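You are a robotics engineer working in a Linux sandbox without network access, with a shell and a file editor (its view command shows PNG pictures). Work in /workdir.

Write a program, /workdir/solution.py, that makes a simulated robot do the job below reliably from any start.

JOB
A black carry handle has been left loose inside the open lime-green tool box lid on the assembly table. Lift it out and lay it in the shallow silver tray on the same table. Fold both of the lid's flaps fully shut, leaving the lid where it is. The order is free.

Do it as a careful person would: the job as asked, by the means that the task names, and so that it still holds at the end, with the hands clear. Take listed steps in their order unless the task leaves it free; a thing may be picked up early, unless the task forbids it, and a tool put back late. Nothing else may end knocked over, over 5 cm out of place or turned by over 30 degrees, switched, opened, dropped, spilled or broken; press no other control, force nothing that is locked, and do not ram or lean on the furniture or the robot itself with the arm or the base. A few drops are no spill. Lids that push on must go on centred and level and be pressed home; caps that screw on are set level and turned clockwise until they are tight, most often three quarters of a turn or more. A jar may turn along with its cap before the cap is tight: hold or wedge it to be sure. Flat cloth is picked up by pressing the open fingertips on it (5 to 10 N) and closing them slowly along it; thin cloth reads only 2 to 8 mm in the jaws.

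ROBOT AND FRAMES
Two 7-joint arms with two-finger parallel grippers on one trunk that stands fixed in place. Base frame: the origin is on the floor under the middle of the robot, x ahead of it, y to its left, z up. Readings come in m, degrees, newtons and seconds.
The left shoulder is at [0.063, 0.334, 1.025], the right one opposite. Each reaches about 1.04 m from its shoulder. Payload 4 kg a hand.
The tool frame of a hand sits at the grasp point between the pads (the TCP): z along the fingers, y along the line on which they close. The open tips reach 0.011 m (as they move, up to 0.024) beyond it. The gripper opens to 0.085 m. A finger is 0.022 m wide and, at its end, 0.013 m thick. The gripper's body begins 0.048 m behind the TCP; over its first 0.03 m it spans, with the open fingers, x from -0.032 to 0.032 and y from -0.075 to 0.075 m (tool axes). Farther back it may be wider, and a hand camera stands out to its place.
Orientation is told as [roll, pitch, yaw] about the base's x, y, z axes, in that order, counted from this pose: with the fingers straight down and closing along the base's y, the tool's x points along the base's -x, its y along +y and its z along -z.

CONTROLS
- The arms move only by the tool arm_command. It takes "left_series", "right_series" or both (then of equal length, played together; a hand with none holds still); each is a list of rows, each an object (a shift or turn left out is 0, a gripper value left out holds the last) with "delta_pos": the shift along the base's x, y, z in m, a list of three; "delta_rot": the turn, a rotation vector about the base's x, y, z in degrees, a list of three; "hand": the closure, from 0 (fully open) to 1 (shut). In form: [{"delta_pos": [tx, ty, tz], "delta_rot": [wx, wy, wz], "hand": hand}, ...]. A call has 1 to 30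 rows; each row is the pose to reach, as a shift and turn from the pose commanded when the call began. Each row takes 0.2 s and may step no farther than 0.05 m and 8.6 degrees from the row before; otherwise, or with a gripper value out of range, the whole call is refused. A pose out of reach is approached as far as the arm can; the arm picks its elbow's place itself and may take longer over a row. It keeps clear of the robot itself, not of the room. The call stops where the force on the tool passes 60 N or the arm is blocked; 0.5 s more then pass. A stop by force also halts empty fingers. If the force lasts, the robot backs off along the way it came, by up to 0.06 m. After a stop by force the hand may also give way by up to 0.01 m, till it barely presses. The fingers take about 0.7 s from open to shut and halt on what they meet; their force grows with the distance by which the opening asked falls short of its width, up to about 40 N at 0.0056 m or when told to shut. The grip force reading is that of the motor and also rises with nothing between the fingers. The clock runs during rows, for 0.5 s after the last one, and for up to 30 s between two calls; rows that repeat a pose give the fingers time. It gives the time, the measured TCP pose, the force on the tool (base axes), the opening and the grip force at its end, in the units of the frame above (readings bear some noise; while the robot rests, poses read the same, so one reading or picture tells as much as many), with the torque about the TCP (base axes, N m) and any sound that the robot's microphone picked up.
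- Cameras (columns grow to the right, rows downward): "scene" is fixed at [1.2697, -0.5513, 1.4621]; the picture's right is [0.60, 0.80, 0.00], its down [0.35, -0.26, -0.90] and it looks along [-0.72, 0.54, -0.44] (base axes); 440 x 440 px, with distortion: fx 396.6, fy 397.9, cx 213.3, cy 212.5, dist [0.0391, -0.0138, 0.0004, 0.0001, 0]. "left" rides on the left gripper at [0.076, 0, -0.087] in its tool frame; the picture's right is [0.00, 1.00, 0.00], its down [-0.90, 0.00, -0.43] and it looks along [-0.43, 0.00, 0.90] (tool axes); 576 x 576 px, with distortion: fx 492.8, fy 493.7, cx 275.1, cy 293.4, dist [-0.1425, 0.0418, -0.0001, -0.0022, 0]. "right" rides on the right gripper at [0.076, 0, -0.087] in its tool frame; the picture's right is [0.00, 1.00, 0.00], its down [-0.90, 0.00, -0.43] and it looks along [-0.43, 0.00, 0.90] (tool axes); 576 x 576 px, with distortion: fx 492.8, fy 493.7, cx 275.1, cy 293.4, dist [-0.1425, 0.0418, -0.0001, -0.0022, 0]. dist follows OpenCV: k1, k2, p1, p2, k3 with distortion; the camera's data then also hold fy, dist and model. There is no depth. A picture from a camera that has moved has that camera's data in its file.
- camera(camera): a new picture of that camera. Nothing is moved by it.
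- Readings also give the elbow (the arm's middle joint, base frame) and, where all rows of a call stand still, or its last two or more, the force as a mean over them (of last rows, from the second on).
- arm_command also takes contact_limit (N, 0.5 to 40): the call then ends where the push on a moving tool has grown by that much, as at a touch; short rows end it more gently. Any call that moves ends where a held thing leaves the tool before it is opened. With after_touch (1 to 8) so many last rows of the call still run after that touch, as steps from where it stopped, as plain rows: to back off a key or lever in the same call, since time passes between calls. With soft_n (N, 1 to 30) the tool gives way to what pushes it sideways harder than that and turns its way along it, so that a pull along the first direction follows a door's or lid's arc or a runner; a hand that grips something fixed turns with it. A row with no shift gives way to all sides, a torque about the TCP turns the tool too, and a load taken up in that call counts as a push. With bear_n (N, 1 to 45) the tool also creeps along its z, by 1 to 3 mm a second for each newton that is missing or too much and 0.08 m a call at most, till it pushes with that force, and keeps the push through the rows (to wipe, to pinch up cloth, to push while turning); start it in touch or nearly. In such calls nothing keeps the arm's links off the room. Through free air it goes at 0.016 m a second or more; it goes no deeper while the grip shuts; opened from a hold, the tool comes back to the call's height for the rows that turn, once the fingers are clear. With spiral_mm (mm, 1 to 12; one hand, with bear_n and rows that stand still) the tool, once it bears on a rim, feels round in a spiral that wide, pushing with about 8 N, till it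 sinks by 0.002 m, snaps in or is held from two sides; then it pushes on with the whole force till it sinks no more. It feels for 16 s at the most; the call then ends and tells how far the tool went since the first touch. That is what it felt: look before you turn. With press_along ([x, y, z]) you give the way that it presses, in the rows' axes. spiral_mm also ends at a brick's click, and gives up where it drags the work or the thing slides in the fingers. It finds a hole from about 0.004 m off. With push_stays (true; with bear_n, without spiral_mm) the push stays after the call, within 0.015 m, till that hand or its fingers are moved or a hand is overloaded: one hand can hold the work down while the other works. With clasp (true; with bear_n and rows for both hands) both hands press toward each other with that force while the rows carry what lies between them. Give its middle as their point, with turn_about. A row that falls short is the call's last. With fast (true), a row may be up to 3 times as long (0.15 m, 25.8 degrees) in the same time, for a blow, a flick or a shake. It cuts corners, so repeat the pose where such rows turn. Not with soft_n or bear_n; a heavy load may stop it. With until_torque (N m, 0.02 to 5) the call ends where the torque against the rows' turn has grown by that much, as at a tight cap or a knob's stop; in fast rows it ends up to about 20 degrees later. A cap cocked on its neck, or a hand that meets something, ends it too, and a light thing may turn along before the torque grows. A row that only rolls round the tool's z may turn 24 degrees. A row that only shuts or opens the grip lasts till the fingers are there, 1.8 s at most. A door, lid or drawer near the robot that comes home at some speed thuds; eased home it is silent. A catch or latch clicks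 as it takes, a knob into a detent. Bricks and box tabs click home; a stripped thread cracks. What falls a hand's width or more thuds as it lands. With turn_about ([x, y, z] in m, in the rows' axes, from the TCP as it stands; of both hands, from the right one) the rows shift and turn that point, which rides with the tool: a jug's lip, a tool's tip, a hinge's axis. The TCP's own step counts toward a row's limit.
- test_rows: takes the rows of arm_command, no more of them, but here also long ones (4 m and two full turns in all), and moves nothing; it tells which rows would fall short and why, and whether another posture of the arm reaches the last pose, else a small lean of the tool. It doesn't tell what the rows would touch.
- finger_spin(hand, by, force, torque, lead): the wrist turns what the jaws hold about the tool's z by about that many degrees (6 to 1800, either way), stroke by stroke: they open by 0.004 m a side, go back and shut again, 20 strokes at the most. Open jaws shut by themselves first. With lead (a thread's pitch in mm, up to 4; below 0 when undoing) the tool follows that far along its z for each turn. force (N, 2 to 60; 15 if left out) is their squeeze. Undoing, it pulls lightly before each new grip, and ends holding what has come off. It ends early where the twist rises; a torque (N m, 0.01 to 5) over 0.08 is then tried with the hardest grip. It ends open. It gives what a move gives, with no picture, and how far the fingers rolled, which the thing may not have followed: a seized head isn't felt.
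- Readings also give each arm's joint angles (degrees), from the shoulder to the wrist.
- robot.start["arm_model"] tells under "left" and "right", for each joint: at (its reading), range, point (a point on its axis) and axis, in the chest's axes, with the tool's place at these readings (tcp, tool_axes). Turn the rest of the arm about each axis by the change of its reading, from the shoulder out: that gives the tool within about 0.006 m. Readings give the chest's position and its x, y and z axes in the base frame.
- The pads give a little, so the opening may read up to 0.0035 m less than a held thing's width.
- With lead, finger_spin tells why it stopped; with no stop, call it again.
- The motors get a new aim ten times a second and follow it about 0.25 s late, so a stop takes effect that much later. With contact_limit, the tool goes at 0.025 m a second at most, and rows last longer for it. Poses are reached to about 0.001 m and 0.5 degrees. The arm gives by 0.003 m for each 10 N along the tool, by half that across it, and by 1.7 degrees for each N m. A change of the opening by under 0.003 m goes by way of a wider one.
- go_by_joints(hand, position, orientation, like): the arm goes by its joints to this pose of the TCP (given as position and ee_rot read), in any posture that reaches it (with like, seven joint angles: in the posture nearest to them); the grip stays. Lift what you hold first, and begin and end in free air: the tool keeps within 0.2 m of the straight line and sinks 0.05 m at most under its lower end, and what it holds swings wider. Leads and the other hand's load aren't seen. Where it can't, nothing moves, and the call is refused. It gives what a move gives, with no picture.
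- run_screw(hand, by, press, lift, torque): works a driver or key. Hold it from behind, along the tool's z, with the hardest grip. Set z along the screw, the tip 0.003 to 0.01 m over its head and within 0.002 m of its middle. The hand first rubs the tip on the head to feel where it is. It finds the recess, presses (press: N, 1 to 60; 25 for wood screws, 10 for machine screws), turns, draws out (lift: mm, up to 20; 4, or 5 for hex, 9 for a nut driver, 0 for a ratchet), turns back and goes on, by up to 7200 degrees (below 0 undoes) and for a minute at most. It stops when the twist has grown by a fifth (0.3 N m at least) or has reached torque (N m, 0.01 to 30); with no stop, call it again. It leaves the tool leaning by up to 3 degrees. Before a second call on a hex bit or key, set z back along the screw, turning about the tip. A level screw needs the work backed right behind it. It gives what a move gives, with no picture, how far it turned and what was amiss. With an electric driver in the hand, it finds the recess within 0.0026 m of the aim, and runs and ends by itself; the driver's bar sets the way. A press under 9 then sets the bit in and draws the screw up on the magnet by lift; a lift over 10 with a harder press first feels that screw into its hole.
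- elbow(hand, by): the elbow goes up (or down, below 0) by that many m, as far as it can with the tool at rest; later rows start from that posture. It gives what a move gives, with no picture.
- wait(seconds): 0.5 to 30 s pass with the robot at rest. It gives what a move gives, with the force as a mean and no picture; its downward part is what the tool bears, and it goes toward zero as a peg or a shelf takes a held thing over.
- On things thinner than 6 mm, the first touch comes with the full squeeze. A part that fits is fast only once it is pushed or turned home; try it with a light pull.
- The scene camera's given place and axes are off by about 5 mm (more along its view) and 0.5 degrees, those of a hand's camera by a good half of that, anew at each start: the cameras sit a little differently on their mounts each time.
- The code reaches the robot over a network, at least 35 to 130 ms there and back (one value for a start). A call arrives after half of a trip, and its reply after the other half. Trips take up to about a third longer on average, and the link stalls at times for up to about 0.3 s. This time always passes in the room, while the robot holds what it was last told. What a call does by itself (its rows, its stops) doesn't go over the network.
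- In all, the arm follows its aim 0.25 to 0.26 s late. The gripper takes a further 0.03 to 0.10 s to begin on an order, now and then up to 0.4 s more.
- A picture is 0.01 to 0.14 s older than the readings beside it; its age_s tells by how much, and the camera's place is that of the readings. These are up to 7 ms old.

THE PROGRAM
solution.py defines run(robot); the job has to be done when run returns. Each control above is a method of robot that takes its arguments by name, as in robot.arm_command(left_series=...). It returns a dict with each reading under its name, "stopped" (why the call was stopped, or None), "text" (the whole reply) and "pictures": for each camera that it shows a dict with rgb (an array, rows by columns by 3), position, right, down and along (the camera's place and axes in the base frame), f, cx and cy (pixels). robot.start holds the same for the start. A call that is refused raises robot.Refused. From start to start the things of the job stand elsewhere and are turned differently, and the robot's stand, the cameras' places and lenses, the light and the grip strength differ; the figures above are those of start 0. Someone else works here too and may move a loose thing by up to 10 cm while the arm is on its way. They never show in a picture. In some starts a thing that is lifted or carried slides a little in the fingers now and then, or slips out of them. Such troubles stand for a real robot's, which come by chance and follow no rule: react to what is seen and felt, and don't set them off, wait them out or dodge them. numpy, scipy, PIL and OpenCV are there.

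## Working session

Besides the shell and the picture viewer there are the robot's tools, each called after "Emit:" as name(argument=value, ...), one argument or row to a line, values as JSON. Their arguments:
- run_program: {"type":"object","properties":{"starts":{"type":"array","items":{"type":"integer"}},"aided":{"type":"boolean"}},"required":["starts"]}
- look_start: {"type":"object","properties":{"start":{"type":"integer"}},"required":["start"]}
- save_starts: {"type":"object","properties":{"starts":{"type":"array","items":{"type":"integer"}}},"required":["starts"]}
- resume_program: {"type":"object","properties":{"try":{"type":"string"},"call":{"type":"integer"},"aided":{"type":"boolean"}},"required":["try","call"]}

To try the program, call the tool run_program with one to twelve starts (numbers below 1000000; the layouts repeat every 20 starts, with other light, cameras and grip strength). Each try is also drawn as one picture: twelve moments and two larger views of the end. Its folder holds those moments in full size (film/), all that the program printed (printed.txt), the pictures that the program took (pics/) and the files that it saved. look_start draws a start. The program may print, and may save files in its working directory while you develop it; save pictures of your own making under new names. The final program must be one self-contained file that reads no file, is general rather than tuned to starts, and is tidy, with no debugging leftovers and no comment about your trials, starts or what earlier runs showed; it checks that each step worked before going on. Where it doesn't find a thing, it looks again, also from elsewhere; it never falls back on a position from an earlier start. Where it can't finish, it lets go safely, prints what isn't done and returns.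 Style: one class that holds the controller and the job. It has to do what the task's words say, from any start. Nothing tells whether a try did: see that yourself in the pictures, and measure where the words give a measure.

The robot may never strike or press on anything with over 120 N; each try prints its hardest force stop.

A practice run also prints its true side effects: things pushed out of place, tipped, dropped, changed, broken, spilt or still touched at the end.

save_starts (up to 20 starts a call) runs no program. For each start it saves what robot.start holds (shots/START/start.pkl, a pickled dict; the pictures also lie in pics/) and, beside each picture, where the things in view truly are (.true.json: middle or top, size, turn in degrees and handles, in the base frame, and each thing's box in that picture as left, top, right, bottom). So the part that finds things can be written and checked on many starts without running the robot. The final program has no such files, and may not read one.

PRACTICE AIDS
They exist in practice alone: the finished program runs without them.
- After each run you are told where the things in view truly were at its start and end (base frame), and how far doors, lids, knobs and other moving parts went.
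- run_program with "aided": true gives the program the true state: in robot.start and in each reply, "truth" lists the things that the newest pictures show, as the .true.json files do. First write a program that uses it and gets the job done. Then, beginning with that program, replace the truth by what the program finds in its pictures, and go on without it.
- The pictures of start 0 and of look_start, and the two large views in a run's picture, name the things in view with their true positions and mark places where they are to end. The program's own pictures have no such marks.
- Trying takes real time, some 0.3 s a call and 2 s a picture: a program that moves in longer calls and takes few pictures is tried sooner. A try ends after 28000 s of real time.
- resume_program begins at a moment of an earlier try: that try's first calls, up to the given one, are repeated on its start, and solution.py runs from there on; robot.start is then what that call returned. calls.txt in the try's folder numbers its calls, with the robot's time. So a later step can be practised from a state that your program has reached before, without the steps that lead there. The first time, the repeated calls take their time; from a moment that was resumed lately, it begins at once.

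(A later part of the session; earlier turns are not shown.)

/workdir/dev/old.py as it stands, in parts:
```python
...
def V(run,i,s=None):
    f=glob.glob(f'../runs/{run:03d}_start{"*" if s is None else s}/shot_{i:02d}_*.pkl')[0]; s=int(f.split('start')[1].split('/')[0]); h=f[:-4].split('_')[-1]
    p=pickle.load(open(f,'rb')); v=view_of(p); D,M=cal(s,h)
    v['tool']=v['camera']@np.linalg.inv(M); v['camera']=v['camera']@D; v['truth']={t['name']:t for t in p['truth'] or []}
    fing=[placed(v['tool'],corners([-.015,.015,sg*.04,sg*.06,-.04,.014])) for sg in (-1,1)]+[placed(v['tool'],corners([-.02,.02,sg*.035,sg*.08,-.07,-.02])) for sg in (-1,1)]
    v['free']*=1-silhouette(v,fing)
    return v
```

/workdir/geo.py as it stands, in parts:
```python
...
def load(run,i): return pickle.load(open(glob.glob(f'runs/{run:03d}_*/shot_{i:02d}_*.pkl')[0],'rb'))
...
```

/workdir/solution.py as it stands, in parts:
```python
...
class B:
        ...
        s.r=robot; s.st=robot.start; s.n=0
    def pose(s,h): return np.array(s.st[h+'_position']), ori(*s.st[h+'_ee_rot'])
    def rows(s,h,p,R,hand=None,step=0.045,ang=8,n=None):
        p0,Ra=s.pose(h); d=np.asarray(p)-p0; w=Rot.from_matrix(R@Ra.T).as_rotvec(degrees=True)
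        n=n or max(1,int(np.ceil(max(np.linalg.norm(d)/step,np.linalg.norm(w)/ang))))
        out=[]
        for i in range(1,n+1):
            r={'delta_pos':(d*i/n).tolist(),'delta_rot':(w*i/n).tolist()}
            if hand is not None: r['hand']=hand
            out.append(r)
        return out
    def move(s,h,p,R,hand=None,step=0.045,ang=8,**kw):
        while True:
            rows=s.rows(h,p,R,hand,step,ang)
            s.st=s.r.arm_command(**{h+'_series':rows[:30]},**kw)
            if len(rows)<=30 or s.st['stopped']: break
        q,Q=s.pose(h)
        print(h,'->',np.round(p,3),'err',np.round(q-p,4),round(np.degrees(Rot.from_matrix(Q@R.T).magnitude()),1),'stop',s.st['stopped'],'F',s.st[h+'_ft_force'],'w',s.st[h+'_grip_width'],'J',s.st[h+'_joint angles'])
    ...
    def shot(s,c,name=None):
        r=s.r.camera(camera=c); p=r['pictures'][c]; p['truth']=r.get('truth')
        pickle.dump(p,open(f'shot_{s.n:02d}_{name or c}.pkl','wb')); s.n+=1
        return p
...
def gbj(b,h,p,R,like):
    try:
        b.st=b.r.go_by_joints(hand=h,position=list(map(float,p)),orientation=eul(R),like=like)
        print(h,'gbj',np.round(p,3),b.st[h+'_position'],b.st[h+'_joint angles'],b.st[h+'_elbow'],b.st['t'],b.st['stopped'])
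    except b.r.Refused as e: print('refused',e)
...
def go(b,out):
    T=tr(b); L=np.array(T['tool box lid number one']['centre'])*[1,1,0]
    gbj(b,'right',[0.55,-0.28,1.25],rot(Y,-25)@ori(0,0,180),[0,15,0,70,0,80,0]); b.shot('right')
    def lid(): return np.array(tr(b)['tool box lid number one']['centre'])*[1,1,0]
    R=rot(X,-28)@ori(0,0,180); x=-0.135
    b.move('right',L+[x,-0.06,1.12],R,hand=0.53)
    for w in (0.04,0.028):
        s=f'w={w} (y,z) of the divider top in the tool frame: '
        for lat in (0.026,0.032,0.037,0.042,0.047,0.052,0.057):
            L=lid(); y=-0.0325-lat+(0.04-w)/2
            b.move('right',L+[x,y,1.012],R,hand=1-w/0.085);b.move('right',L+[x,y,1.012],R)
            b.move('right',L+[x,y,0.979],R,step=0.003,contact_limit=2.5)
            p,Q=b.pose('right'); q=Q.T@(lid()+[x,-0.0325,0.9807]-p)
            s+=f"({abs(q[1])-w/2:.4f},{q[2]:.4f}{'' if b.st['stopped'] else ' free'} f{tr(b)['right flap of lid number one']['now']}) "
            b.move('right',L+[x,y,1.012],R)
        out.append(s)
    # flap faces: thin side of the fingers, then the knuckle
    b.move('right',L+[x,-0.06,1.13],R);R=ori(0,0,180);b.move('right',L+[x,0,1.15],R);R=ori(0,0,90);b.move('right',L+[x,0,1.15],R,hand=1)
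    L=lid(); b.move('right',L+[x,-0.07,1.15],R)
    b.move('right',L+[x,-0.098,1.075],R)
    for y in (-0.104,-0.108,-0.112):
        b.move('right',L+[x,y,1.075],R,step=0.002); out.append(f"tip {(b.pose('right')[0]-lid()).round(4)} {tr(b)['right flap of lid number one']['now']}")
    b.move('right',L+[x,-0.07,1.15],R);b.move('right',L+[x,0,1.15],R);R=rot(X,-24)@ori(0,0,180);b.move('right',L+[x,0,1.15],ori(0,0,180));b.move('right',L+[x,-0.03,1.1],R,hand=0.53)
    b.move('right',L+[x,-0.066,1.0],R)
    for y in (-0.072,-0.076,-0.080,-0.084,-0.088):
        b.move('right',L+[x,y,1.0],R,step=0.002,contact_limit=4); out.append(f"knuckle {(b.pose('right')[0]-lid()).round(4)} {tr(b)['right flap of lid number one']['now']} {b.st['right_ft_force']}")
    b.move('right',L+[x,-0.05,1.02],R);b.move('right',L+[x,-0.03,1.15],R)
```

View /workdir/v/a.png

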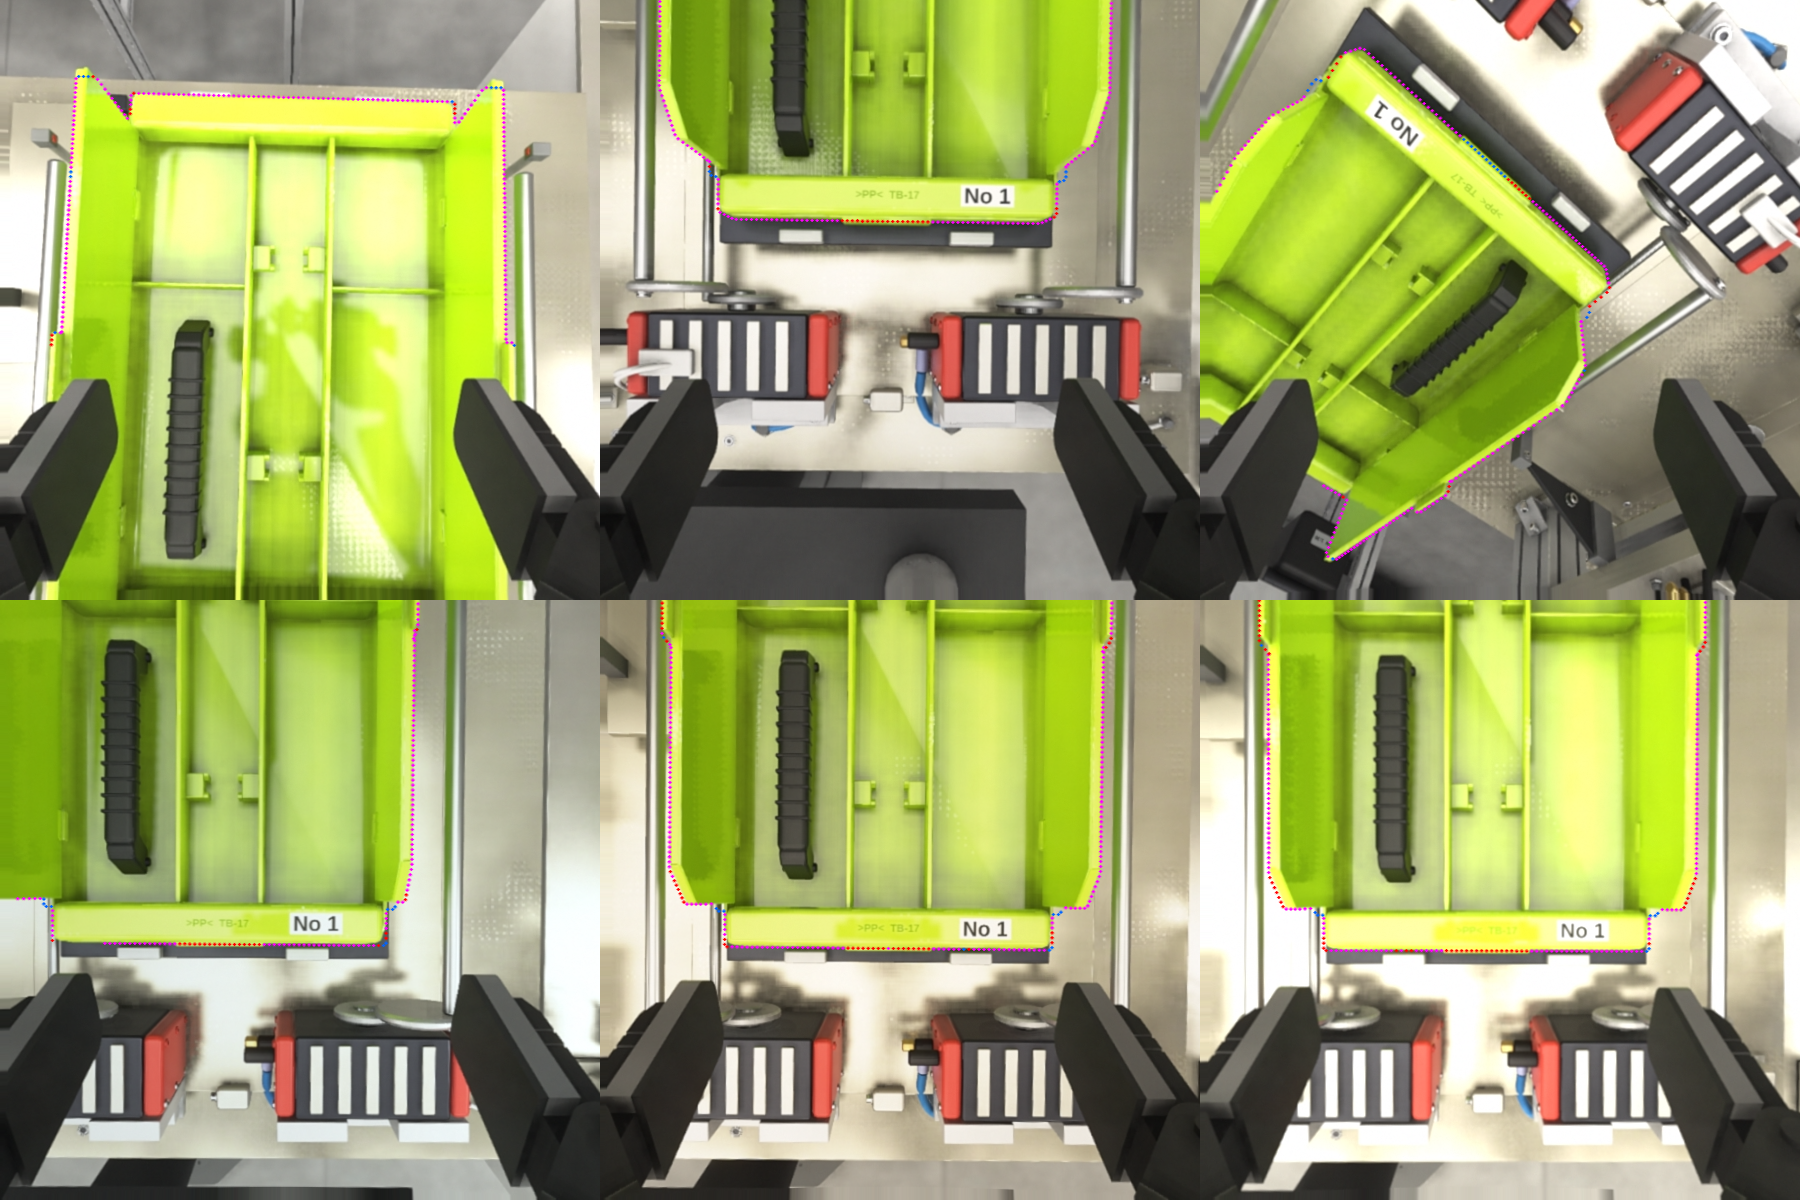

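```bash
cd /workdir/dev && cat > job.py <<'E'
"""Lay the carry handle from the tool box lid in the tray, then fold the lid's flaps shut.

The lid, the handle and the tray are found by fitting their outlines to pictures of the hand
cameras. Grasps and paths are chosen for their clearance from a box model of the work station,
which is anchored to the lid. What one hand cannot bring to the tray, it lays on the table for
the other. Lengths are in metres, angles in degrees, and poses are 4 x 4 matrices.
"""
import itertools

import cv2
import numpy as np
from scipy.optimize import minimize
from scipy.spatial.transform import Rotation

X, Y, Z = np.eye(3)

# The robot.
FINGERS_DOWN = np.diag([-1.0, 1.0, -1.0])
CAMERA_OUTWARD = np.diag([1.0, -1.0, -1.0])
LOOKING_DOWN = np.transpose([-Y, -X, -Z])
SHOULDERS = {'left': (0.063, 0.334, 1.025), 'right': (0.063, -0.334, 1.025)}
UPPER_ARM, FOREARM, WRIST = 0.42, 0.314, 0.3095
ELBOW_UP = [0, 15, 0, 70, 0, 80, 0]
PARKING = {'left': (0.45, 0.42, 1.27, 0, -25, 0), 'right': (0.47, -0.30, 1.27, 0, -30, 0)}
FULL_OPEN = 0.085
PAD_PROFILE = [(0.011, -0.0265), (0.011, 0.006), (0.0103, 0.0085), (0.0085, 0.0103), (0.006, 0.011)]
PADS = [np.array([(sign * x, side * y, z) for x, z in PAD_PROFILE for sign in (-1, 1) for y in (0.0427, 0.0495)])
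        for side in (-1, 1)]
FOCAL, IMAGE_SIZE = 480.0, 640

# The station, as boxes (x0, x1, y0, y1, z0, z1) in a frame on the floor under the lid's middle.
TABLE_TOP = 0.85
HINGE_Y, HINGE_Z, TAB_RADIUS, SHUT_FLAP_TOP = 0.124, 0.986, 0.101, 0.992
LID_BOXES = [
    (-0.209, 0.209, -0.125, 0.125, 0.940, 0.949),  # floor
    (-0.209, 0.209, -0.034, 0.034, 0.940, 0.955),  # floor of the middle channel
    (-0.209, -0.183, -0.125, 0.125, 0.945, 0.989), (0.183, 0.209, -0.125, 0.125, 0.945, 0.989),  # end rims
]
LID_BOXES_EITHER_SIDE = [
    (-0.183, 0.183, 0.118, 0.130, 0.945, 0.986),  # side wall
    (-0.183, 0.183, 0.031, 0.034, 0.945, 0.981),  # divider
    (0.057, 0.061, 0.034, 0.118, 0.945, 0.974),  # cross wall
    (-0.096, -0.076, 0.014, 0.031, 0.945, 0.966), (0.076, 0.096, 0.014, 0.031, 0.945, 0.966),  # clips
]
FLAP_BOXES = [(-0.18, 0.18, 0, 0.09, -0.002, 0.007), (-0.021, 0.021, 0.08, TAB_RADIUS, 0, 0.007)]
STATION_BOXES = [
    (-0.45, 0.295, -0.314, 1.40, 0.75, TABLE_TOP),
    (-0.29, 0.29, -0.20, 0.197, 0.85, 0.878),  # fixture's base plate
    (-0.227, 0.227, -0.148, 0.148, 0.878, 0.945),  # nest
    (-0.011, 0.24, 0.194, 0.278, 0.85, 0.882), (0.04, 0.065, 0.255, 0.43, 0.87, 0.96),  # sensor bracket
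    (0.215, 0.245, 0.155, 0.185, 0.878, 1.015),  # sensor post
    (-0.395, -0.36, 0.28, 0.325, 0.85, 0.895), (-0.345, -0.315, 0.32, 0.37, 0.85, 0.90),  # fittings
    (-0.352, -0.243, 0.366, 0.542, 0.85, 1.03), (0.14, 0.25, 0.41, 0.584, 0.85, 1.03),  # near press: columns
    (-0.243, 0.14, 0.406, 0.502, 0.995, 1.03), (-0.137, 0.094, 0.44, 0.558, 0.995, 1.03),  # beam
    (-0.12, 0.08, 0.44, 0.55, 0.85, 0.995), (-0.065, 0.02, 0.45, 0.535, 1.03, 1.135),  # ram, cylinder
    (-0.125, 0.085, 0.475, 0.505, 1.03, 1.116), (-0.05, 0.02, 0.39, 0.45, 1.03, 1.12),  # guides, valves
    (-0.36, -0.25, 0.93, 1.10, 0.85, 1.03), (0.13, 0.25, 0.93, 1.10, 0.85, 1.03),  # far press: columns
    (-0.25, 0.13, 0.955, 1.05, 0.995, 1.03), (-0.137, 0.111, 0.892, 1.01, 0.995, 1.03),  # beam
    (-0.12, 0.09, 0.90, 1.01, 0.90, 0.995), (-0.05, 0.035, 0.915, 1.00, 1.03, 1.135),  # ram, cylinder
    (-0.115, 0.10, 0.94, 0.97, 1.03, 1.116),  # guides
]
STATION_BOXES_EITHER_SIDE = [
    (-0.265, 0.16, 0.163, 0.185, 0.972, 0.998), (-0.275, -0.26, 0.09, 0.20, 0.91, 1.02),  # closing rod, its disc
    (-0.39, -0.283, 0.04, 0.205, 0.85, 0.975), (-0.39, -0.283, 0.205, 0.235, 0.85, 0.93),  # its drive
    (0.15, 0.175, 0.165, 0.205, 0.878, 1.015),  # sensor post
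]
LID_PLAY = 0.012
HANDOVER_SPOTS = list(itertools.product((-0.16, -0.19, -0.13), (0.31, 0.295, 0.325)))
TRAY_SEARCH = [(-0.15, 0.745), (-0.30, 0.75), (0.02, 0.74), (-0.20, 0.95), (-0.20, 0.32)]
HANDLE_SEARCH = [(-0.06, 0.07), (-0.16, 0.28), (-0.15, 0.74), (-0.06, -0.07), (0.10, 0.07), (-0.05, 0.22),
                 (-0.30, 0.20), (0.10, 0.32), (-0.22, 0.48), (-0.32, 0.66), (0.05, 0.70), (-0.06, -0.22)]

# The tray.
TRAY_HALF, TRAY_FLOOR, TRAY_RIM = (0.112, 0.057), 0.854, 0.866

# The handle: x along the bar, z from the feet to the bar.
BAR_SECTION = [(0.012, 0.008), (0.012, 0.016), (0.009, 0.019), (0.009, 0.005)]
RIB_SECTION = [(0.0132, 0.008), (0.0132, 0.019), (0.011, 0.021)]
LEG_PROFILE = [(0.062, 0.005), (0.073, -0.021), (0.090, -0.021), (0.095, -0.015), (0.084, 0.012), (0.075, 0.016)]
HANDLE_PARTS = (
    [np.array([(x, side * y, z) for x in (-0.072, 0.072) for side in (-1, 1) for y, z in BAR_SECTION])]
    + [np.array([(end * x, y, z) for x, z in LEG_PROFILE for y in (-0.0105, 0.0105)]) for end in (-1, 1)]
    + [np.array([(0.0123 * rib + x, side * y, z) for x in (-0.0013, 0.0013) for side in (-1, 1)
                 for y, z in RIB_SECTION]) for rib in range(-4, 5)])
HANDLE_POINTS = np.vstack(HANDLE_PARTS)
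HANDLE_BOXES = [(-0.085, 0.085, -0.0132, 0.0132, 0.005, 0.021),
                (-0.095, -0.066, -0.0135, 0.0135, -0.021, 0.012), (0.066, 0.095, -0.0135, 0.0135, -0.021, 0.012)]
# Places to grip it: middle, lengthwise direction, half section (along y, across y), cost.
GRIP_SITES = [((0, 0, 0.0135), X, (0.0132, 0.0075), 0)] + [site for end in (-1, 1) for site in (
    ((end * 0.03, 0, 0.0135), X, (0.0132, 0.0075), 1.5),
    ((end * 0.079, 0, -0.011), (end * 0.375, 0, -0.927), (0.0105, 0.0105), 5),
    ((end * 0.081, 0, -0.011), X, (0.0135, 0.01), 7))]
STANDOFF = 0.05


def frame(position=(0, 0, 0), axes=np.eye(3)):
    position, axes = np.asarray(position, float), np.asarray(axes, float)
    result = np.zeros(np.broadcast_shapes(position.shape[:-1], axes.shape[:-2]) + (4, 4))
    result[..., :3, :3], result[..., :3, 3], result[..., 3, 3] = axes, position, 1
    return result


def turn(axis, degrees=1.0):
    vector = np.asarray(axis, float) * np.radians(degrees)[..., None]
    return Rotation.from_rotvec(vector.reshape(-1, 3)).as_matrix().reshape(vector.shape + (3,))


def placed(pose, points):
    return np.asarray(points, float) @ pose[..., :3, :3].swapaxes(-1, -2) + pose[..., None, :3, 3]


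def unit(vectors):
    return vectors / np.maximum(np.linalg.norm(vectors, axis=-1, keepdims=True), 1e-9)


def angle_between(a, b):
    return np.degrees(np.arccos(np.clip((unit(a) * unit(b)).sum(axis=-1), -1, 1)))


def grid(*ranges):
    """Every combination of the given values, one flat array for each."""
    return [values.ravel() for values in np.meshgrid(*ranges, indexing='ij')]


def coordinates(tool):
    """A tool pose as position, yaw, pitch and roll. Lines in these never pass the wrist's stop."""
    return np.r_[tool[:3, 3], Rotation.from_matrix(tool[:3, :3] @ CAMERA_OUTWARD).as_euler('zyx', degrees=True)]


def tool_at(values):
    values = np.asarray(values, float)
    return frame(values[..., :3], Rotation.from_euler('zyx', values[..., 3:], degrees=True).as_matrix() @ CAMERA_OUTWARD)


def line_through(points, step):
    """Evenly spaced coordinates along the given ones, and the length; a degree counts as 5 mm."""
    points = np.array(points, float)
    moves = np.diff(points, axis=0)
    along = np.r_[0, np.cumsum(np.maximum(np.linalg.norm(moves[:, :3], axis=1), 0.005 * np.abs(moves[:, 3:]).sum(axis=1)))]
    stations = np.linspace(0, along[-1], int(along[-1] / step) + 2)
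    return np.transpose([np.interp(stations, along, column) for column in points.T]), along[-1]


def corners(box):
    return np.array(list(itertools.product(box[0:2], box[2:4], box[4:6])), float)


def mirrored(boxes):
    return list(boxes) + [(x0, x1, -y1, -y0, z0, z1) for x0, x1, y0, y1, z0, z1 in boxes]


def solids(pose, boxes):
    """Boxes given in the frame of a pose, as their own middle poses and half sizes."""
    boxes = np.asarray(boxes, float)
    poses = pose[..., None, :, :] @ frame((boxes[..., 1::2] + boxes[..., 0::2]) / 2)
    return poses, np.broadcast_to((boxes[..., 1::2] - boxes[..., 0::2]) / 2, poses.shape[:-2] + (3,))


def joined(groups):
    return np.concatenate([g[0] for g in groups], axis=-3), np.concatenate([g[1] for g in groups], axis=-2)


def least_gap(moving, fixed, far):
    """For each set of moving solids its distance from the fixed ones (by separating axes), up to far."""
    (poses, halves), (fixed_poses, fixed_halves) = moving, fixed
    gaps = np.full(len(poses), far)
    for fixed_pose, fixed_half in zip(fixed_poses, fixed_halves):
        middles = (poses[..., :3, 3] - fixed_pose[:3, 3]) @ fixed_pose[:3, :3]
        rough = np.linalg.norm(np.maximum(np.abs(middles) - fixed_half, 0), axis=-1) - np.linalg.norm(halves, axis=-1)
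        near = np.nonzero(rough < far)
        own = poses[near][:, :3, :3].swapaxes(1, 2) @ fixed_pose[:3, :3]
        crossed = np.cross(own[:, :, None], np.eye(3)).reshape(-1, 9, 3)
        axes = unit(np.concatenate([own, np.broadcast_to(np.eye(3), own.shape), crossed + 1e-6], axis=1))
        apart = (np.abs(axes @ middles[near][..., None]) - np.abs(axes @ own.swapaxes(1, 2)) @ halves[near][..., None])
        np.minimum.at(gaps, near[0], (apart[..., 0] - np.abs(axes) @ fixed_half).max(axis=1))
    return gaps


def cheapest(costs, extra_cost, batch):
    """Index and total of the cheapest candidate. The dear, never negative extra cost is worked out only as needed."""
    best, total, order = None, np.inf, np.argsort(costs)
    for start in range(0, len(order), batch):
        chosen = order[start:start + batch]
        chosen = chosen[costs[chosen] < total]
        if not len(chosen):
            break
        totals = costs[chosen] + extra_cost(chosen)
        if totals.min() < total:
            best, total = chosen[np.argmin(totals)], totals.min()
    return best, total


def tightness(gaps, wanted):
    """The cost of a gap that is narrower than wanted; without a gap it is infinite."""
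    return np.where(gaps > 0, 8 * np.maximum(1 - gaps / wanted, 0) ** 2, np.inf)


def fingertip(width):
    """How far the fingertips reach beyond the TCP at an opening."""
    return np.sqrt(0.05715 ** 2 - (np.asarray(width) / 2 - 0.0049) ** 2) - 0.032


def gripper_boxes(width):
    """The hand in its tool frame: fingers, knuckles and links first, then body, camera and wrist."""
    half = np.asarray(width, float) / 2
    knuckle = np.interp(2 * half, [0, 0.028, 0.04, 0.07, 0.085], [-0.0025, -0.0085, -0.0126, -0.0265, -0.039])
    boxes = mirrored([(-0.011, 0.011, half, half + 0.0135, -0.04, fingertip(width)),
                      (-0.014, 0.014, half + 0.026, half + 0.032, knuckle - 0.02, knuckle),
                      (-0.014, 0.014, half + 0.026, half + 0.0375, knuckle - 0.02, knuckle - 0.006)])
    boxes += [(-0.0195, 0.0195, -half - 0.028, half + 0.028, -0.08, np.minimum(-0.019, knuckle - 0.006)),
              (-0.055, 0.055, -0.058, 0.058, -0.17, -0.079), (0.04, 0.10, -0.035, 0.035, -0.125, -0.068),
              (-0.065, 0.065, -0.065, 0.065, -0.38, -0.17)]
    return np.stack([np.stack(np.broadcast_arrays(half, *box)[1:], axis=-1) for box in boxes], axis=-2)


def strain(hand, tools):
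    """How far poses lie beyond the arm's comfortable reach, bend and twist; below zero within them."""
    fingers = tools[..., :3, 2]
    wrist = tools[..., :3, 3] - WRIST * fingers - SHOULDERS[hand]
    span, outward = np.linalg.norm(wrist, axis=-1, keepdims=True), unit(wrist)
    to_elbow = (UPPER_ARM ** 2 - FOREARM ** 2 + span ** 2) / (2 * span)
    rise = np.sqrt(np.maximum(UPPER_ARM ** 2 - to_elbow ** 2, 0))
    forearm = wrist - to_elbow * outward - rise * unit(Z - outward * outward[..., 2:])
    across = forearm - fingers * (forearm * fingers).sum(axis=-1, keepdims=True)
    return np.max([(span[..., 0] - 0.712) / 0.1, (0.3 - span[..., 0]) / 0.1, (angle_between(forearm, fingers) - 111) / 50,
                   (angle_between(across, tools[..., :3, 0]) - 135) / 50, (angle_between(fingers, -Z) - 58) / 50], axis=0)


def flap_frame(side, angle):
    """The frame of a flap: x along its hinge, y toward its tab, z out of its outer face."""
    return frame((0, side * HINGE_Y, HINGE_Z), turn(X, -side * angle) @ np.diag([-side, -side, 1]))


def lid_parts(values):
    """The lid as convex parts, from its x, y, yaw and the angles of its left and right flap."""
    parts = [corners((-0.2075, 0.2075, -0.125, 0.125, 0.95, 0.988))]
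    for side, angle in ((1, values[3]), (-1, values[4])):
        profile = ((-0.176, 0), (0.176, 0), (0.176, 0.088), (-0.155, 0.088), (-0.176, 0.067))
        plate = [(-side * x, y, z) for x, y in profile for z in (-0.002, 0.0055)]
        parts += [placed(flap_frame(side, angle), part) for part in (plate, corners((-0.02, 0.02, 0.08, 0.099, 0.002, 0.006)))]
    return [placed(frame((values[0], values[1], 0), turn(Z, values[2])), part) for part in parts]


def resting(spots, roll, pitch=0.0):
    """Poses of the handle that touch the given poses of a floor, rolled about the bar and tilted."""
    axes = turn(Y, pitch) @ turn(X, roll)
    return spots @ frame(-(axes[..., 2, :] @ HANDLE_POINTS.T).min(axis=-1)[..., None] * Z, axes)


def project(view, points):
    local = (np.asarray(points) - view['camera'][:3, 3]) @ view['camera'][:3, :3]
    return FOCAL * local[..., :2] / np.maximum(local[..., 2:], 0.01) + IMAGE_SIZE / 2


def on_plane(view, pixel, height):
    ray = view['camera'][:3, :3] @ np.r_[(np.asarray(pixel) - IMAGE_SIZE / 2) / FOCAL, 1]
    return view['camera'][:3, 3] + ray * (height - view['camera'][2, 3]) / ray[2]


def sample(image, pixels):
    pixels = np.asarray(pixels, np.float32)
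    if not pixels.size:
        return np.zeros(pixels.shape[:-1], np.float32)
    return cv2.remap(image, pixels[..., 0], pixels[..., 1], cv2.INTER_LINEAR)


def silhouette(view, parts):
    mask = np.zeros((IMAGE_SIZE, IMAGE_SIZE), np.uint8)
    for part in parts:
        cv2.fillConvexPoly(mask, cv2.convexHull(np.int32(project(view, part) * 16)), 1, shift=4)
    return mask.astype(np.float32)


def hidden(eyes, points, screens):
    """Whether the lines of sight to the points pass through one of the solids."""
    poses, halves = screens
    eyes, points = np.broadcast_arrays(eyes, points + 0.006 * unit(eyes - points))
    start, end = (placed(np.linalg.inv(poses), p) for p in (eyes, points))
    with np.errstate(divide='ignore', invalid='ignore'):
        low, high = np.sort([(sign * halves[:, None] - start) / (end - start) for sign in (-1, 1)], axis=0)
    return (np.maximum(low.max(axis=-1), 0) < np.minimum(high.min(axis=-1), 1)).any(axis=0)


def outline(view, parts, screens):
    """Visible points on the outline of convex parts, as weights of their vertices, and outward normals."""
    vertices = np.vstack(parts)
    flat, pick = project(view, vertices), np.eye(len(vertices))
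    weights, normals, start = [], [], 0
    for part in parts:
        hull = start + cv2.convexHull(np.float32(flat[start:start + len(part)]), returnPoints=False)[:, 0]
        start += len(part)
        for a, b in zip(hull, np.roll(hull, -1)):
            run = flat[b] - flat[a]
            count = min(round(np.hypot(*run) / 4), 150)
            share = (np.arange(count)[:, None] + 0.5) / max(count, 1)
            weights.append(pick[a] * (1 - share) + pick[b] * share)
            normals += [(run[1], -run[0])] * count
    weights, normals = np.vstack(weights), unit(np.reshape(normals, (-1, 2)))
    probes = project(view, weights @ vertices)[:, None] + normals[:, None] * np.array([[-3], [2.5]])
    keep = (sample(silhouette(view, parts), probes)[:, 1] < 0.5) & (sample(view['free'], probes).min(axis=1) > 0.5)
    if screens is not None:
        keep[keep] = ~hidden(view['camera'][:3, 3], weights[keep] @ vertices, screens)
    return weights[keep], normals[keep]


def edge_offsets(image, pixels, normals, reach):
    """How far along each normal the image falls off most steeply, and by how much."""
    offsets = np.arange(-reach - 2, reach + 3)
    profile = sample(image, pixels[:, None] + normals[:, None] * offsets[:, None])
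    drop = profile[:, :-2] - profile[:, 2:]
    best = 1 + np.argmax((drop * np.exp(-0.5 * (offsets[1:-1] / reach) ** 2))[:, 1:-1], axis=1)
    before, peak, after = (drop[np.arange(len(best)), best + k] for k in (-1, 0, 1))
    return offsets[best + 1] + np.clip(0.5 * (after - before) / np.maximum(2 * peak - before - after, 1e-6), -1, 1), peak


def fit_outline(views, feature, shape, guess, spread, reaches, screens=None):
    """Fits shape(values) to the edges of a feature image; gives the values and the share of the outline on edges."""
    guess, spread = np.array(guess, float), np.array(spread, float)
    values = guess.copy()
    for reach in reaches:
        parts = shape(values)
        variants = [np.vstack(parts)] + [np.vstack(shape(values + step)) for step in np.diag(spread / 1000)]
        rows = []
        for view in views:
            weights, normals = outline(view, parts, screens)
            pixels, *nudged = (project(view, weights @ vertices) for vertices in variants)
            slopes = [1000 * ((moved - pixels) * normals).sum(axis=1) for moved in nudged]
            rows.append(np.transpose([*edge_offsets(view[feature], pixels, normals, reach), *slopes]))
        rows = np.vstack(rows)
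        if len(rows) < 25:
            return guess, 0.0
        miss, strength, slope = rows[:, 0], np.clip(rows[:, 1] / 0.2 - 0.5, 0, 1), rows[:, 2:]
        step = np.zeros(len(values))
        for _ in range(4):
            weight = strength / (1 + (4 * (miss - slope @ step) / reach) ** 2) / (2 + reach)
            step = np.linalg.solve(slope.T * weight @ slope + np.eye(len(values)),
                                   slope.T @ (weight * miss) + (guess - values) / spread)
        values += step * spread
    return values, np.mean(np.minimum(2 * strength, 1) * np.exp(-(miss / 2) ** 2))


def scan(view, image, height, strips, score, step, yaws):
    """Slides and turns a pattern of strips (x, y, length, width) over a level plane; gives (score, pose), best first.

    score gets each strip's mean of the image, which is NaN where the strip is mostly out of sight.
    """
    middle, count = on_plane(view, (IMAGE_SIZE / 2,) * 2, height), int(0.4 / step)
    square = np.float32([(0, 0), (2, 0), (2, 2), (0, 2)]) * count
    layers, found = np.dstack([image * view['free'], view['free']]), []
    for yaw in yaws:
        plane = frame(middle, turn(Z, yaw))
        pixels = project(view, placed(plane, np.c_[(square - count) * step, np.zeros(4)]))
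        top = cv2.warpPerspective(layers, cv2.getPerspectiveTransform(np.float32(pixels), square), (2 * count,) * 2)
        sums = {size: cv2.blur(top, tuple(int(s / step) | 1 for s in size)) for size in {strip[2:] for strip in strips}}
        means = {size: np.where(s[..., 1] > 0.5, s[..., 0] / (s[..., 1] + 1e-6), np.nan) for size, s in sums.items()}
        scores = np.nan_to_num(score(np.array([np.roll(means[strip[2:]], (-round(strip[1] / step), -round(strip[0] / step)), (0, 1))
                                               for strip in strips])), nan=-1)
        for _ in range(3):
            _, value, _, peak = cv2.minMaxLoc(scores)
            found.append((value, plane @ frame(np.r_[(np.array(peak) - count) * step, 0])))
            cv2.circle(scores, peak, int(0.05 / step), -1, -1)
    return sorted(found, key=lambda item: -item[0])


class ToolBoxJob:
    """The controller of both arms, and the job that it does with them."""

    def __init__(self, robot):
        self.robot = robot
        self.state = dict(robot.start)
        self.mounts = {hand: np.linalg.inv(self.tool(hand)) @ self.stated_camera(robot.start['pictures'][hand])
                       for hand in PARKING}
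        self.lid = self.tray = None
        self.flaps = {1: 90.0, -1: 90.0}
        self.held = {hand: None for hand in PARKING}
        self.failed_grasps = []
        self.undone = ['the handle is not in the tray', 'the left flap is not shut', 'the right flap is not shut']

    # The job

    def run(self):
        try:
            self.get_ready()
            self.find_lid()
            self.find_tray()
            self.move_handle()
            self.undone.remove('the handle is not in the tray')
            for side, name in ((1, 'left'), (-1, 'right')):
                self.shut_flap(side)
                self.undone.remove(f'the {name} flap is not shut')
        except (RuntimeError, self.robot.Refused) as trouble:
            print(f'Stopped: {trouble}.')
        self.withdraw()
        print('Not done: ' + ', '.join(self.undone) + '.' if self.undone else 'Done.')

    def get_ready(self):
        """Brings both arms into an elbow-up posture and calibrates their cameras on the open fingers."""
        rise = [{'delta_pos': [0, 0, height], 'hand': 0} for height in (0.025, 0.05)]
        self.call('arm_command', left_series=rise, right_series=rise)
        for hand, parking in PARKING.items():
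            turned = Rotation.from_matrix(tool_at(parking)[:3, :3] @ FINGERS_DOWN).as_euler('xyz', degrees=True)
            self.call('go_by_joints', hand=hand, position=list(parking[:3]), orientation=turned.tolist(), like=ELBOW_UP)
            self.calibrate(hand, [self.robot.start['pictures'][hand], self.shoot(hand)])

    def move_handle(self):
        """Finds, picks and lays down the handle until it is seen to lie in the tray."""
        expected = placed(self.lid, [HANDLE_SEARCH[0] + (0.97,)])[0]
        for _ in range(14):
            handle = self.find_handle(expected)
            expected = handle[:3, 3]
            if self.near_tray(expected):
                self.find_tray()
                if self.in_tray(handle):
                    return
            plan = self.plan_transfer(handle)
            if plan is None:
                raise RuntimeError('there is no room to grip the handle')
            if self.pick(plan):
                expected = self.deliver(plan)
        raise RuntimeError('the handle could not be brought to the tray')

    def pick(self, plan):
        """Grips the handle as planned, provided that it is still there when the hand arrives."""
        hand, back = plan['hand'], frame(-STANDOFF * Z)
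        self.take_turn(hand)
        self.set_opening(hand, plan['opening'])
        if not self.travel(hand, plan['grasp'] @ back):
            self.failed_grasps.append(plan['grasp'])
            return False
        handle = self.confirm_handle(hand, plan['handle'])
        if handle is None:
            return False
        grasp = handle @ np.linalg.inv(plan['handle']) @ plan['grasp']
        self.slide(hand, grasp @ back)
        self.slide(hand, grasp, guard=5)
        short = (grasp[:3, 3] - self.tool(hand)[:3, 3]) @ grasp[:3, 2]
        handle = self.confirm_handle(hand, handle)
        if handle is not None:
            if short < 0.004 and abs(self.set_opening(hand, 0) - plan['width']) < 0.007:
                self.held[hand] = np.linalg.inv(self.tool(hand)) @ handle
                return True
            self.failed_grasps.append(grasp)
            self.set_opening(hand, plan['opening'])
        self.slide(hand, self.tool(hand) @ back, guard=10)
        return False

    def deliver(self, plan):
        """Carries the gripped handle to the tray or to the handover place; tells where it should now be."""
        hand, place = plan['hand'], plan['place']
        origin, hold = self.tool(hand), self.held[hand]
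        if plan['to_tray'] and self.travel(hand, frame(0.04 * Z) @ origin):
            self.find_tray()
            place = self.plan_place(hand, hold[None], np.zeros(1), np.array([plan['width']]), True)[1]
        if self.holding(hand) and (place is None or not self.travel(hand, frame(0.03 * Z) @ place)):
            self.failed_grasps.append(origin)
            if self.holding(hand):
                self.travel(hand, origin)
        if self.holding(hand):
            self.set_down(hand, 0.045)
        self.held[hand] = None
        where = (self.tool(hand) @ hold)[:3, 3]
        return np.r_[where[:2], self.floor_under(where) + 0.02]

    def set_down(self, hand, depth):
        """Lowers the held handle until it touches, lets it go and draws the fingers off it."""
        self.slide(hand, frame(-depth * Z) @ self.tool(hand), guard=2.5)
        self.held[hand] = None
        self.set_opening(hand, self.opening(hand) + 0.016)
        self.slide(hand, self.tool(hand) @ frame(-0.035 * Z), guard=8)

    def shut_flap(self, side):
        for _ in range(3):
            self.find_lid()
            if self.flaps[side] > 45:
                self.fold_flap(side)
            if self.flap_is_shut(side):
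                return
            self.flaps[side] = 90.0
        raise RuntimeError('a flap does not shut')

    def fold_flap(self, side):
        """Takes the flap's tab loosely between the fingers and eases it down on the inner one."""
        hand, start = 'right', self.flaps[side]
        entry = self.flap_pose(side, start, 0.04, 0.018)
        self.set_opening(hand, 0.04)
        if not (self.travel(hand, frame(0.04 * Z) @ entry) and self.slide(hand, entry, guard=5)):
            self.slide(hand, frame(0.04 * Z) @ entry, guard=10)
            return
        angles = np.r_[start, np.arange(start, 15, -3), np.arange(15, -4, -1.5)]
        openings = np.interp(angles, [35, 55, 90], [0.05, 0.022, 0.02])
        gaps = np.interp(angles, [60, 90], [0, 0.008])
        self.follow(hand, [self.flap_pose(side, *step) for step in zip(angles, openings, gaps)], 8, openings)
        self.flaps[side] = 0.0
        self.slide(hand, frame(-side * 0.012 * self.lid[:3, 1]) @ self.tool(hand), guard=8)
        self.slide(hand, self.tool(hand) @ frame(-0.03 * Z), guard=8)

    def flap_pose(self, side, angle, opening, gap):
        """The tool pose with the tab between the fingers, at a gap from the inner one."""
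        leaning = turn(X, side * np.interp(angle, [15, 90], [42, 0]))
        axes = leaning @ turn(Y, -12) @ CAMERA_OUTWARD
        tab = placed(flap_frame(side, angle), [TAB_RADIUS * Y])[0]
        overlap = np.interp(angle, [15, 40, 90], [0.007, 0.013, 0.016])
        tips = tab + leaning @ (side * (opening / 2 - gap) * Y - overlap * Z)
        return self.lid @ frame(tips - fingertip(opening) * axes[:, 2], axes)

    def flap_is_shut(self, side):
        """Feels for the flap's free edge with the shut fingertips."""
        hand = 'right'
        tips = self.lid @ tool_at((-0.03, side * 0.052, SHUT_FLAP_TOP, 0, -10, 0))
        touching = frame(0.0019 * Z) @ tips @ frame(-fingertip(0) * Z)
        self.set_opening(hand, 0)
        if not self.travel(hand, frame(0.03 * Z) @ touching):
            return False
        touched = not self.slide(hand, frame(-0.008 * Z) @ touching, guard=3, step=0.002)
        height = self.tool(hand)[2, 3] - touching[2, 3]
        self.slide(hand, frame(0.03 * Z) @ touching)
        return touched and height < 0.003

    def withdraw(self):
        """Lays down what a hand still holds and parks both hands."""
        for hand in PARKING:
            try:
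                if self.holding(hand):
                    self.set_down(hand, 0.35)
                if self.lid is not None:
                    self.travel(hand, tool_at(PARKING[hand]))
            except self.robot.Refused as refusal:
                print(f'The {hand} hand could not be parked: {refusal}')

    # Finding things

    @staticmethod
    def stated_camera(shot):
        return frame(shot['position'], np.transpose([shot['right'], shot['down'], shot['along']]))

    @staticmethod
    def undistorted(shot, camera):
        """A view: feature images for an ideal lens, the pixels that show the scene, and the camera's pose."""
        lens = np.array([[shot['f'], 0, shot['cx']], [0, shot.get('fy', shot['f']), shot['cy']], [0, 0, 1]])
        ideal = np.array([[FOCAL, 0, IMAGE_SIZE / 2], [0, FOCAL, IMAGE_SIZE / 2], [0, 0, 1]])
        u, v = cv2.initUndistortRectifyMap(lens, np.array(shot.get('dist', np.zeros(5)), float), None, ideal,
                                           (IMAGE_SIZE, IMAGE_SIZE), cv2.CV_32FC1)
        rgb = cv2.remap(shot['rgb'], u, v, cv2.INTER_LINEAR, borderMode=cv2.BORDER_REPLICATE).astype(np.float32)
        rows, columns = shot['rgb'].shape[:2]
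        return {'camera': camera, 'free': np.float32((u > 1) & (u < columns - 2) & (v > 1) & (v < rows - 2)),
                'dark': -np.log(rgb.max(axis=2) + 15), 'lime': 1.6 * (rgb[..., 1] - rgb[..., 2]) / (rgb[..., 1] + 40)}

    def shoot(self, hand):
        return self.call('camera', camera=hand)['pictures'][hand]

    def calibrate(self, hand, shots):
        """Corrects the camera's place on the hand by where the open pads appear."""
        mount = self.mounts[hand]
        views = [self.undistorted(shot, np.eye(4)) for shot in shots]
        for view in views:
            view['free'] = np.zeros_like(view['free'])
            view['free'][:560, 105:535] = 1

        def seen_from_camera(values):
            return frame(values[:3], turn(values[3:])) @ np.linalg.inv(mount)

        fits = [fit_outline(views, 'dark', lambda values: [placed(seen_from_camera(values), pad) for pad in PADS],
                            (0, 0, depth, 0, 0, 0), [0.004] * 3 + [0.3] * 3, (24, 16, 10, 6, 4, 3))
                for depth in (-0.004, 0, 0.004)]
        values, quality = max(fits, key=lambda result: result[1])
        if quality > 0.4:
            self.mounts[hand] = np.linalg.inv(seen_from_camera(values))

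    def picture(self, hand):
        """A view of the hand's camera, with the fingers and what they hold masked out."""
        shot, tool = self.shoot(hand), self.tool(hand)
        view = self.undistorted(shot, tool @ self.mounts[hand])
        boxes = list(gripper_boxes(self.opening(hand))[:7]) + [(-0.02, 0.02, -0.075, 0.075, -0.075, -0.03)]
        parts = [placed(tool, corners(box + np.tile([-0.002, 0.002], 3))) for box in boxes]
        if self.held[hand] is not None:
            parts += [placed(tool @ self.held[hand], corners(box + np.tile([-0.003, 0.003], 3))) for box in HANDLE_BOXES]
        view['free'] *= 1 - silhouette(view, parts)
        return view

    def look_at(self, hand, target, distance, pitch=0, roll=0):
        """A view of a point from as near the wanted direction as there is room; None if there is none."""
        self.take_turn(hand)
        loaded = self.held[hand] is not None
        ranges, pitches, rolls, aims = grid(distance + np.arange(-0.08, 0.13, 0.04), np.arange(-42, 20, 6),
                                            np.arange(-36, 37, 6), (-0.3, 0.3) if loaded else (0,))
        sights = turn(X, rolls) @ turn(Y, pitches) @ LOOKING_DOWN
        eyes = target - ranges[:, None] * sights[:, :, 2]
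        tools = frame(eyes, sights @ turn(Y, np.degrees(aims))) @ np.linalg.inv(self.mounts[hand])
        costs = np.abs(ranges - distance) / 0.04 + np.hypot(pitches - pitch, rolls - roll) / 6
        costs += 8 * hidden(eyes, np.asarray(target), self.obstacles())
        costs[strain(hand, tools) > -0.02] = np.inf
        opening = self.opening(hand) if loaded else FULL_OPEN
        best, _ = cheapest(costs, lambda chosen: 3 * tightness(
            self.clearance(tools[chosen], opening, 0.04, self.held[hand]) - 0.01, 0.03), 50)
        if best is None or not self.travel(hand, tools[best]):
            return None
        if not loaded:
            self.set_opening(hand, FULL_OPEN)
        return self.picture(hand)

    def find_lid(self):
        """Measures the lid's pose and the angles of its flaps."""
        for shift in (0, 0.15, -0.15):
            if self.lid is not None:
                break
            parking = frame(shift * Y) @ tool_at(PARKING['right'])
            self.slide('right', parking, step=0.04)
            self.lid = self.guess_lid(self.picture('right'))
        if self.lid is None:
            raise RuntimeError('the lid is not to be seen')
        for distance in (0.38, 0.44, 0.34):
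            targets = placed(self.lid, [(0.06, 0, HINGE_Z), (-0.13, 0, HINGE_Z)])
            views = [view for view in (self.look_at('right', target, distance) for target in targets) if view]
            guess = (*self.lid[:2, 3], np.degrees(np.arctan2(self.lid[1, 0], self.lid[0, 0])), self.flaps[1], self.flaps[-1])
            values, quality = fit_outline(views, 'lime', lid_parts, guess, (0.02, 0.02, 3, 8, 8),
                                          (30, 20, 14, 10, 6, 4, 3)) if views else (guess, 0)
            if quality > 0.45:
                self.lid = frame((values[0], values[1], 0), turn(Z, values[2]))
                self.flaps = {1: values[3], -1: values[4]}
                return
        raise RuntimeError('the lid could not be measured')

    @staticmethod
    def guess_lid(view):
        """The pose at which the open lid best covers the largest lime patch, or None."""
        lime = np.uint8((view['lime'] > 0.45) * view['free'])
        count, _, sizes, middles = cv2.connectedComponentsWithStats(lime)
        if count < 2 or sizes[1:, cv2.CC_STAT_AREA].max() < 15000:
            return None
        middle = on_plane(view, middles[1 + np.argmax(sizes[1:, cv2.CC_STAT_AREA])], HINGE_Z)
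        simplex = np.r_[middle[:2], 0] + np.vstack([np.zeros(3), np.diag([0.04, 0.04, 8])])
        x, y, yaw = minimize(lambda values: (np.abs(silhouette(view, lid_parts((*values, 90, 90))) - lime) * view['free']).sum(),
                             simplex[0], method='Nelder-Mead', options={'initial_simplex': simplex, 'maxfev': 200}).x
        return frame((x, y, 0), turn(Z, yaw))

    def find_tray(self):
        """Looks for the tray until a view finds it where the one before did."""
        hand = 'left'
        targets = [] if self.tray is None else [self.tray[:3, 3]]
        for target in targets + list(placed(self.lid, [spot + (TABLE_TOP,) for spot in TRAY_SEARCH])):
            known, distance = self.tray, 0.5 if self.tray is None else 0.38
            for _ in range(3):
                view = self.look_at(hand, target, distance)
                tray = view and self.spot_tray(view)
                if tray is None:
                    break
                if known is not None and np.linalg.norm(tray[:3, 3] - known[:3, 3]) < 0.012:
                    self.tray = tray
                    return
                known, target, distance = tray, tray[:3, 3], distance - 0.04
        raise RuntimeError('the tray is not to be seen')

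    def spot_tray(self, view):
        """The tray's pose by the thin dark line of its rim, or None."""
        ridges = np.clip(cv2.morphologyEx(view['dark'], cv2.MORPH_TOPHAT, np.ones((11, 11), np.uint8)), 0, 0.5)
        length, width = TRAY_HALF
        strips = [(x * length, y * width, 0.065, 0.004) for x in (-0.62, 0, 0.62) for y in (-1, 1)]
        strips += [(x * length, y * width, 0.004, 0.045) for x in (-1, 1) for y in (-0.45, 0.45)]

        def score(means):
            return np.sqrt(np.nan_to_num(means, nan=0.04).clip(0)).mean(axis=0) ** 2

        _, rough = scan(view, ridges, TRAY_RIM - 0.004, strips, score, 0.003, range(0, 180, 3))[0]
        yaws = np.degrees(np.arctan2(rough[1, 0], rough[0, 0])) + np.arange(-3, 4)
        value, tray = scan(view, ridges, TRAY_RIM - 0.004, strips, score, 0.0015, yaws)[0]
        return frame((*tray[:2, 3], TRAY_FLOOR), tray[:3, :3]) if value > 0.15 else None

    def find_handle(self, expected):
        """The handle's pose from two views, looking first where it is expected and then all over the station."""
        spots = placed(self.lid, [spot + (1.1,) for spot in HANDLE_SEARCH])
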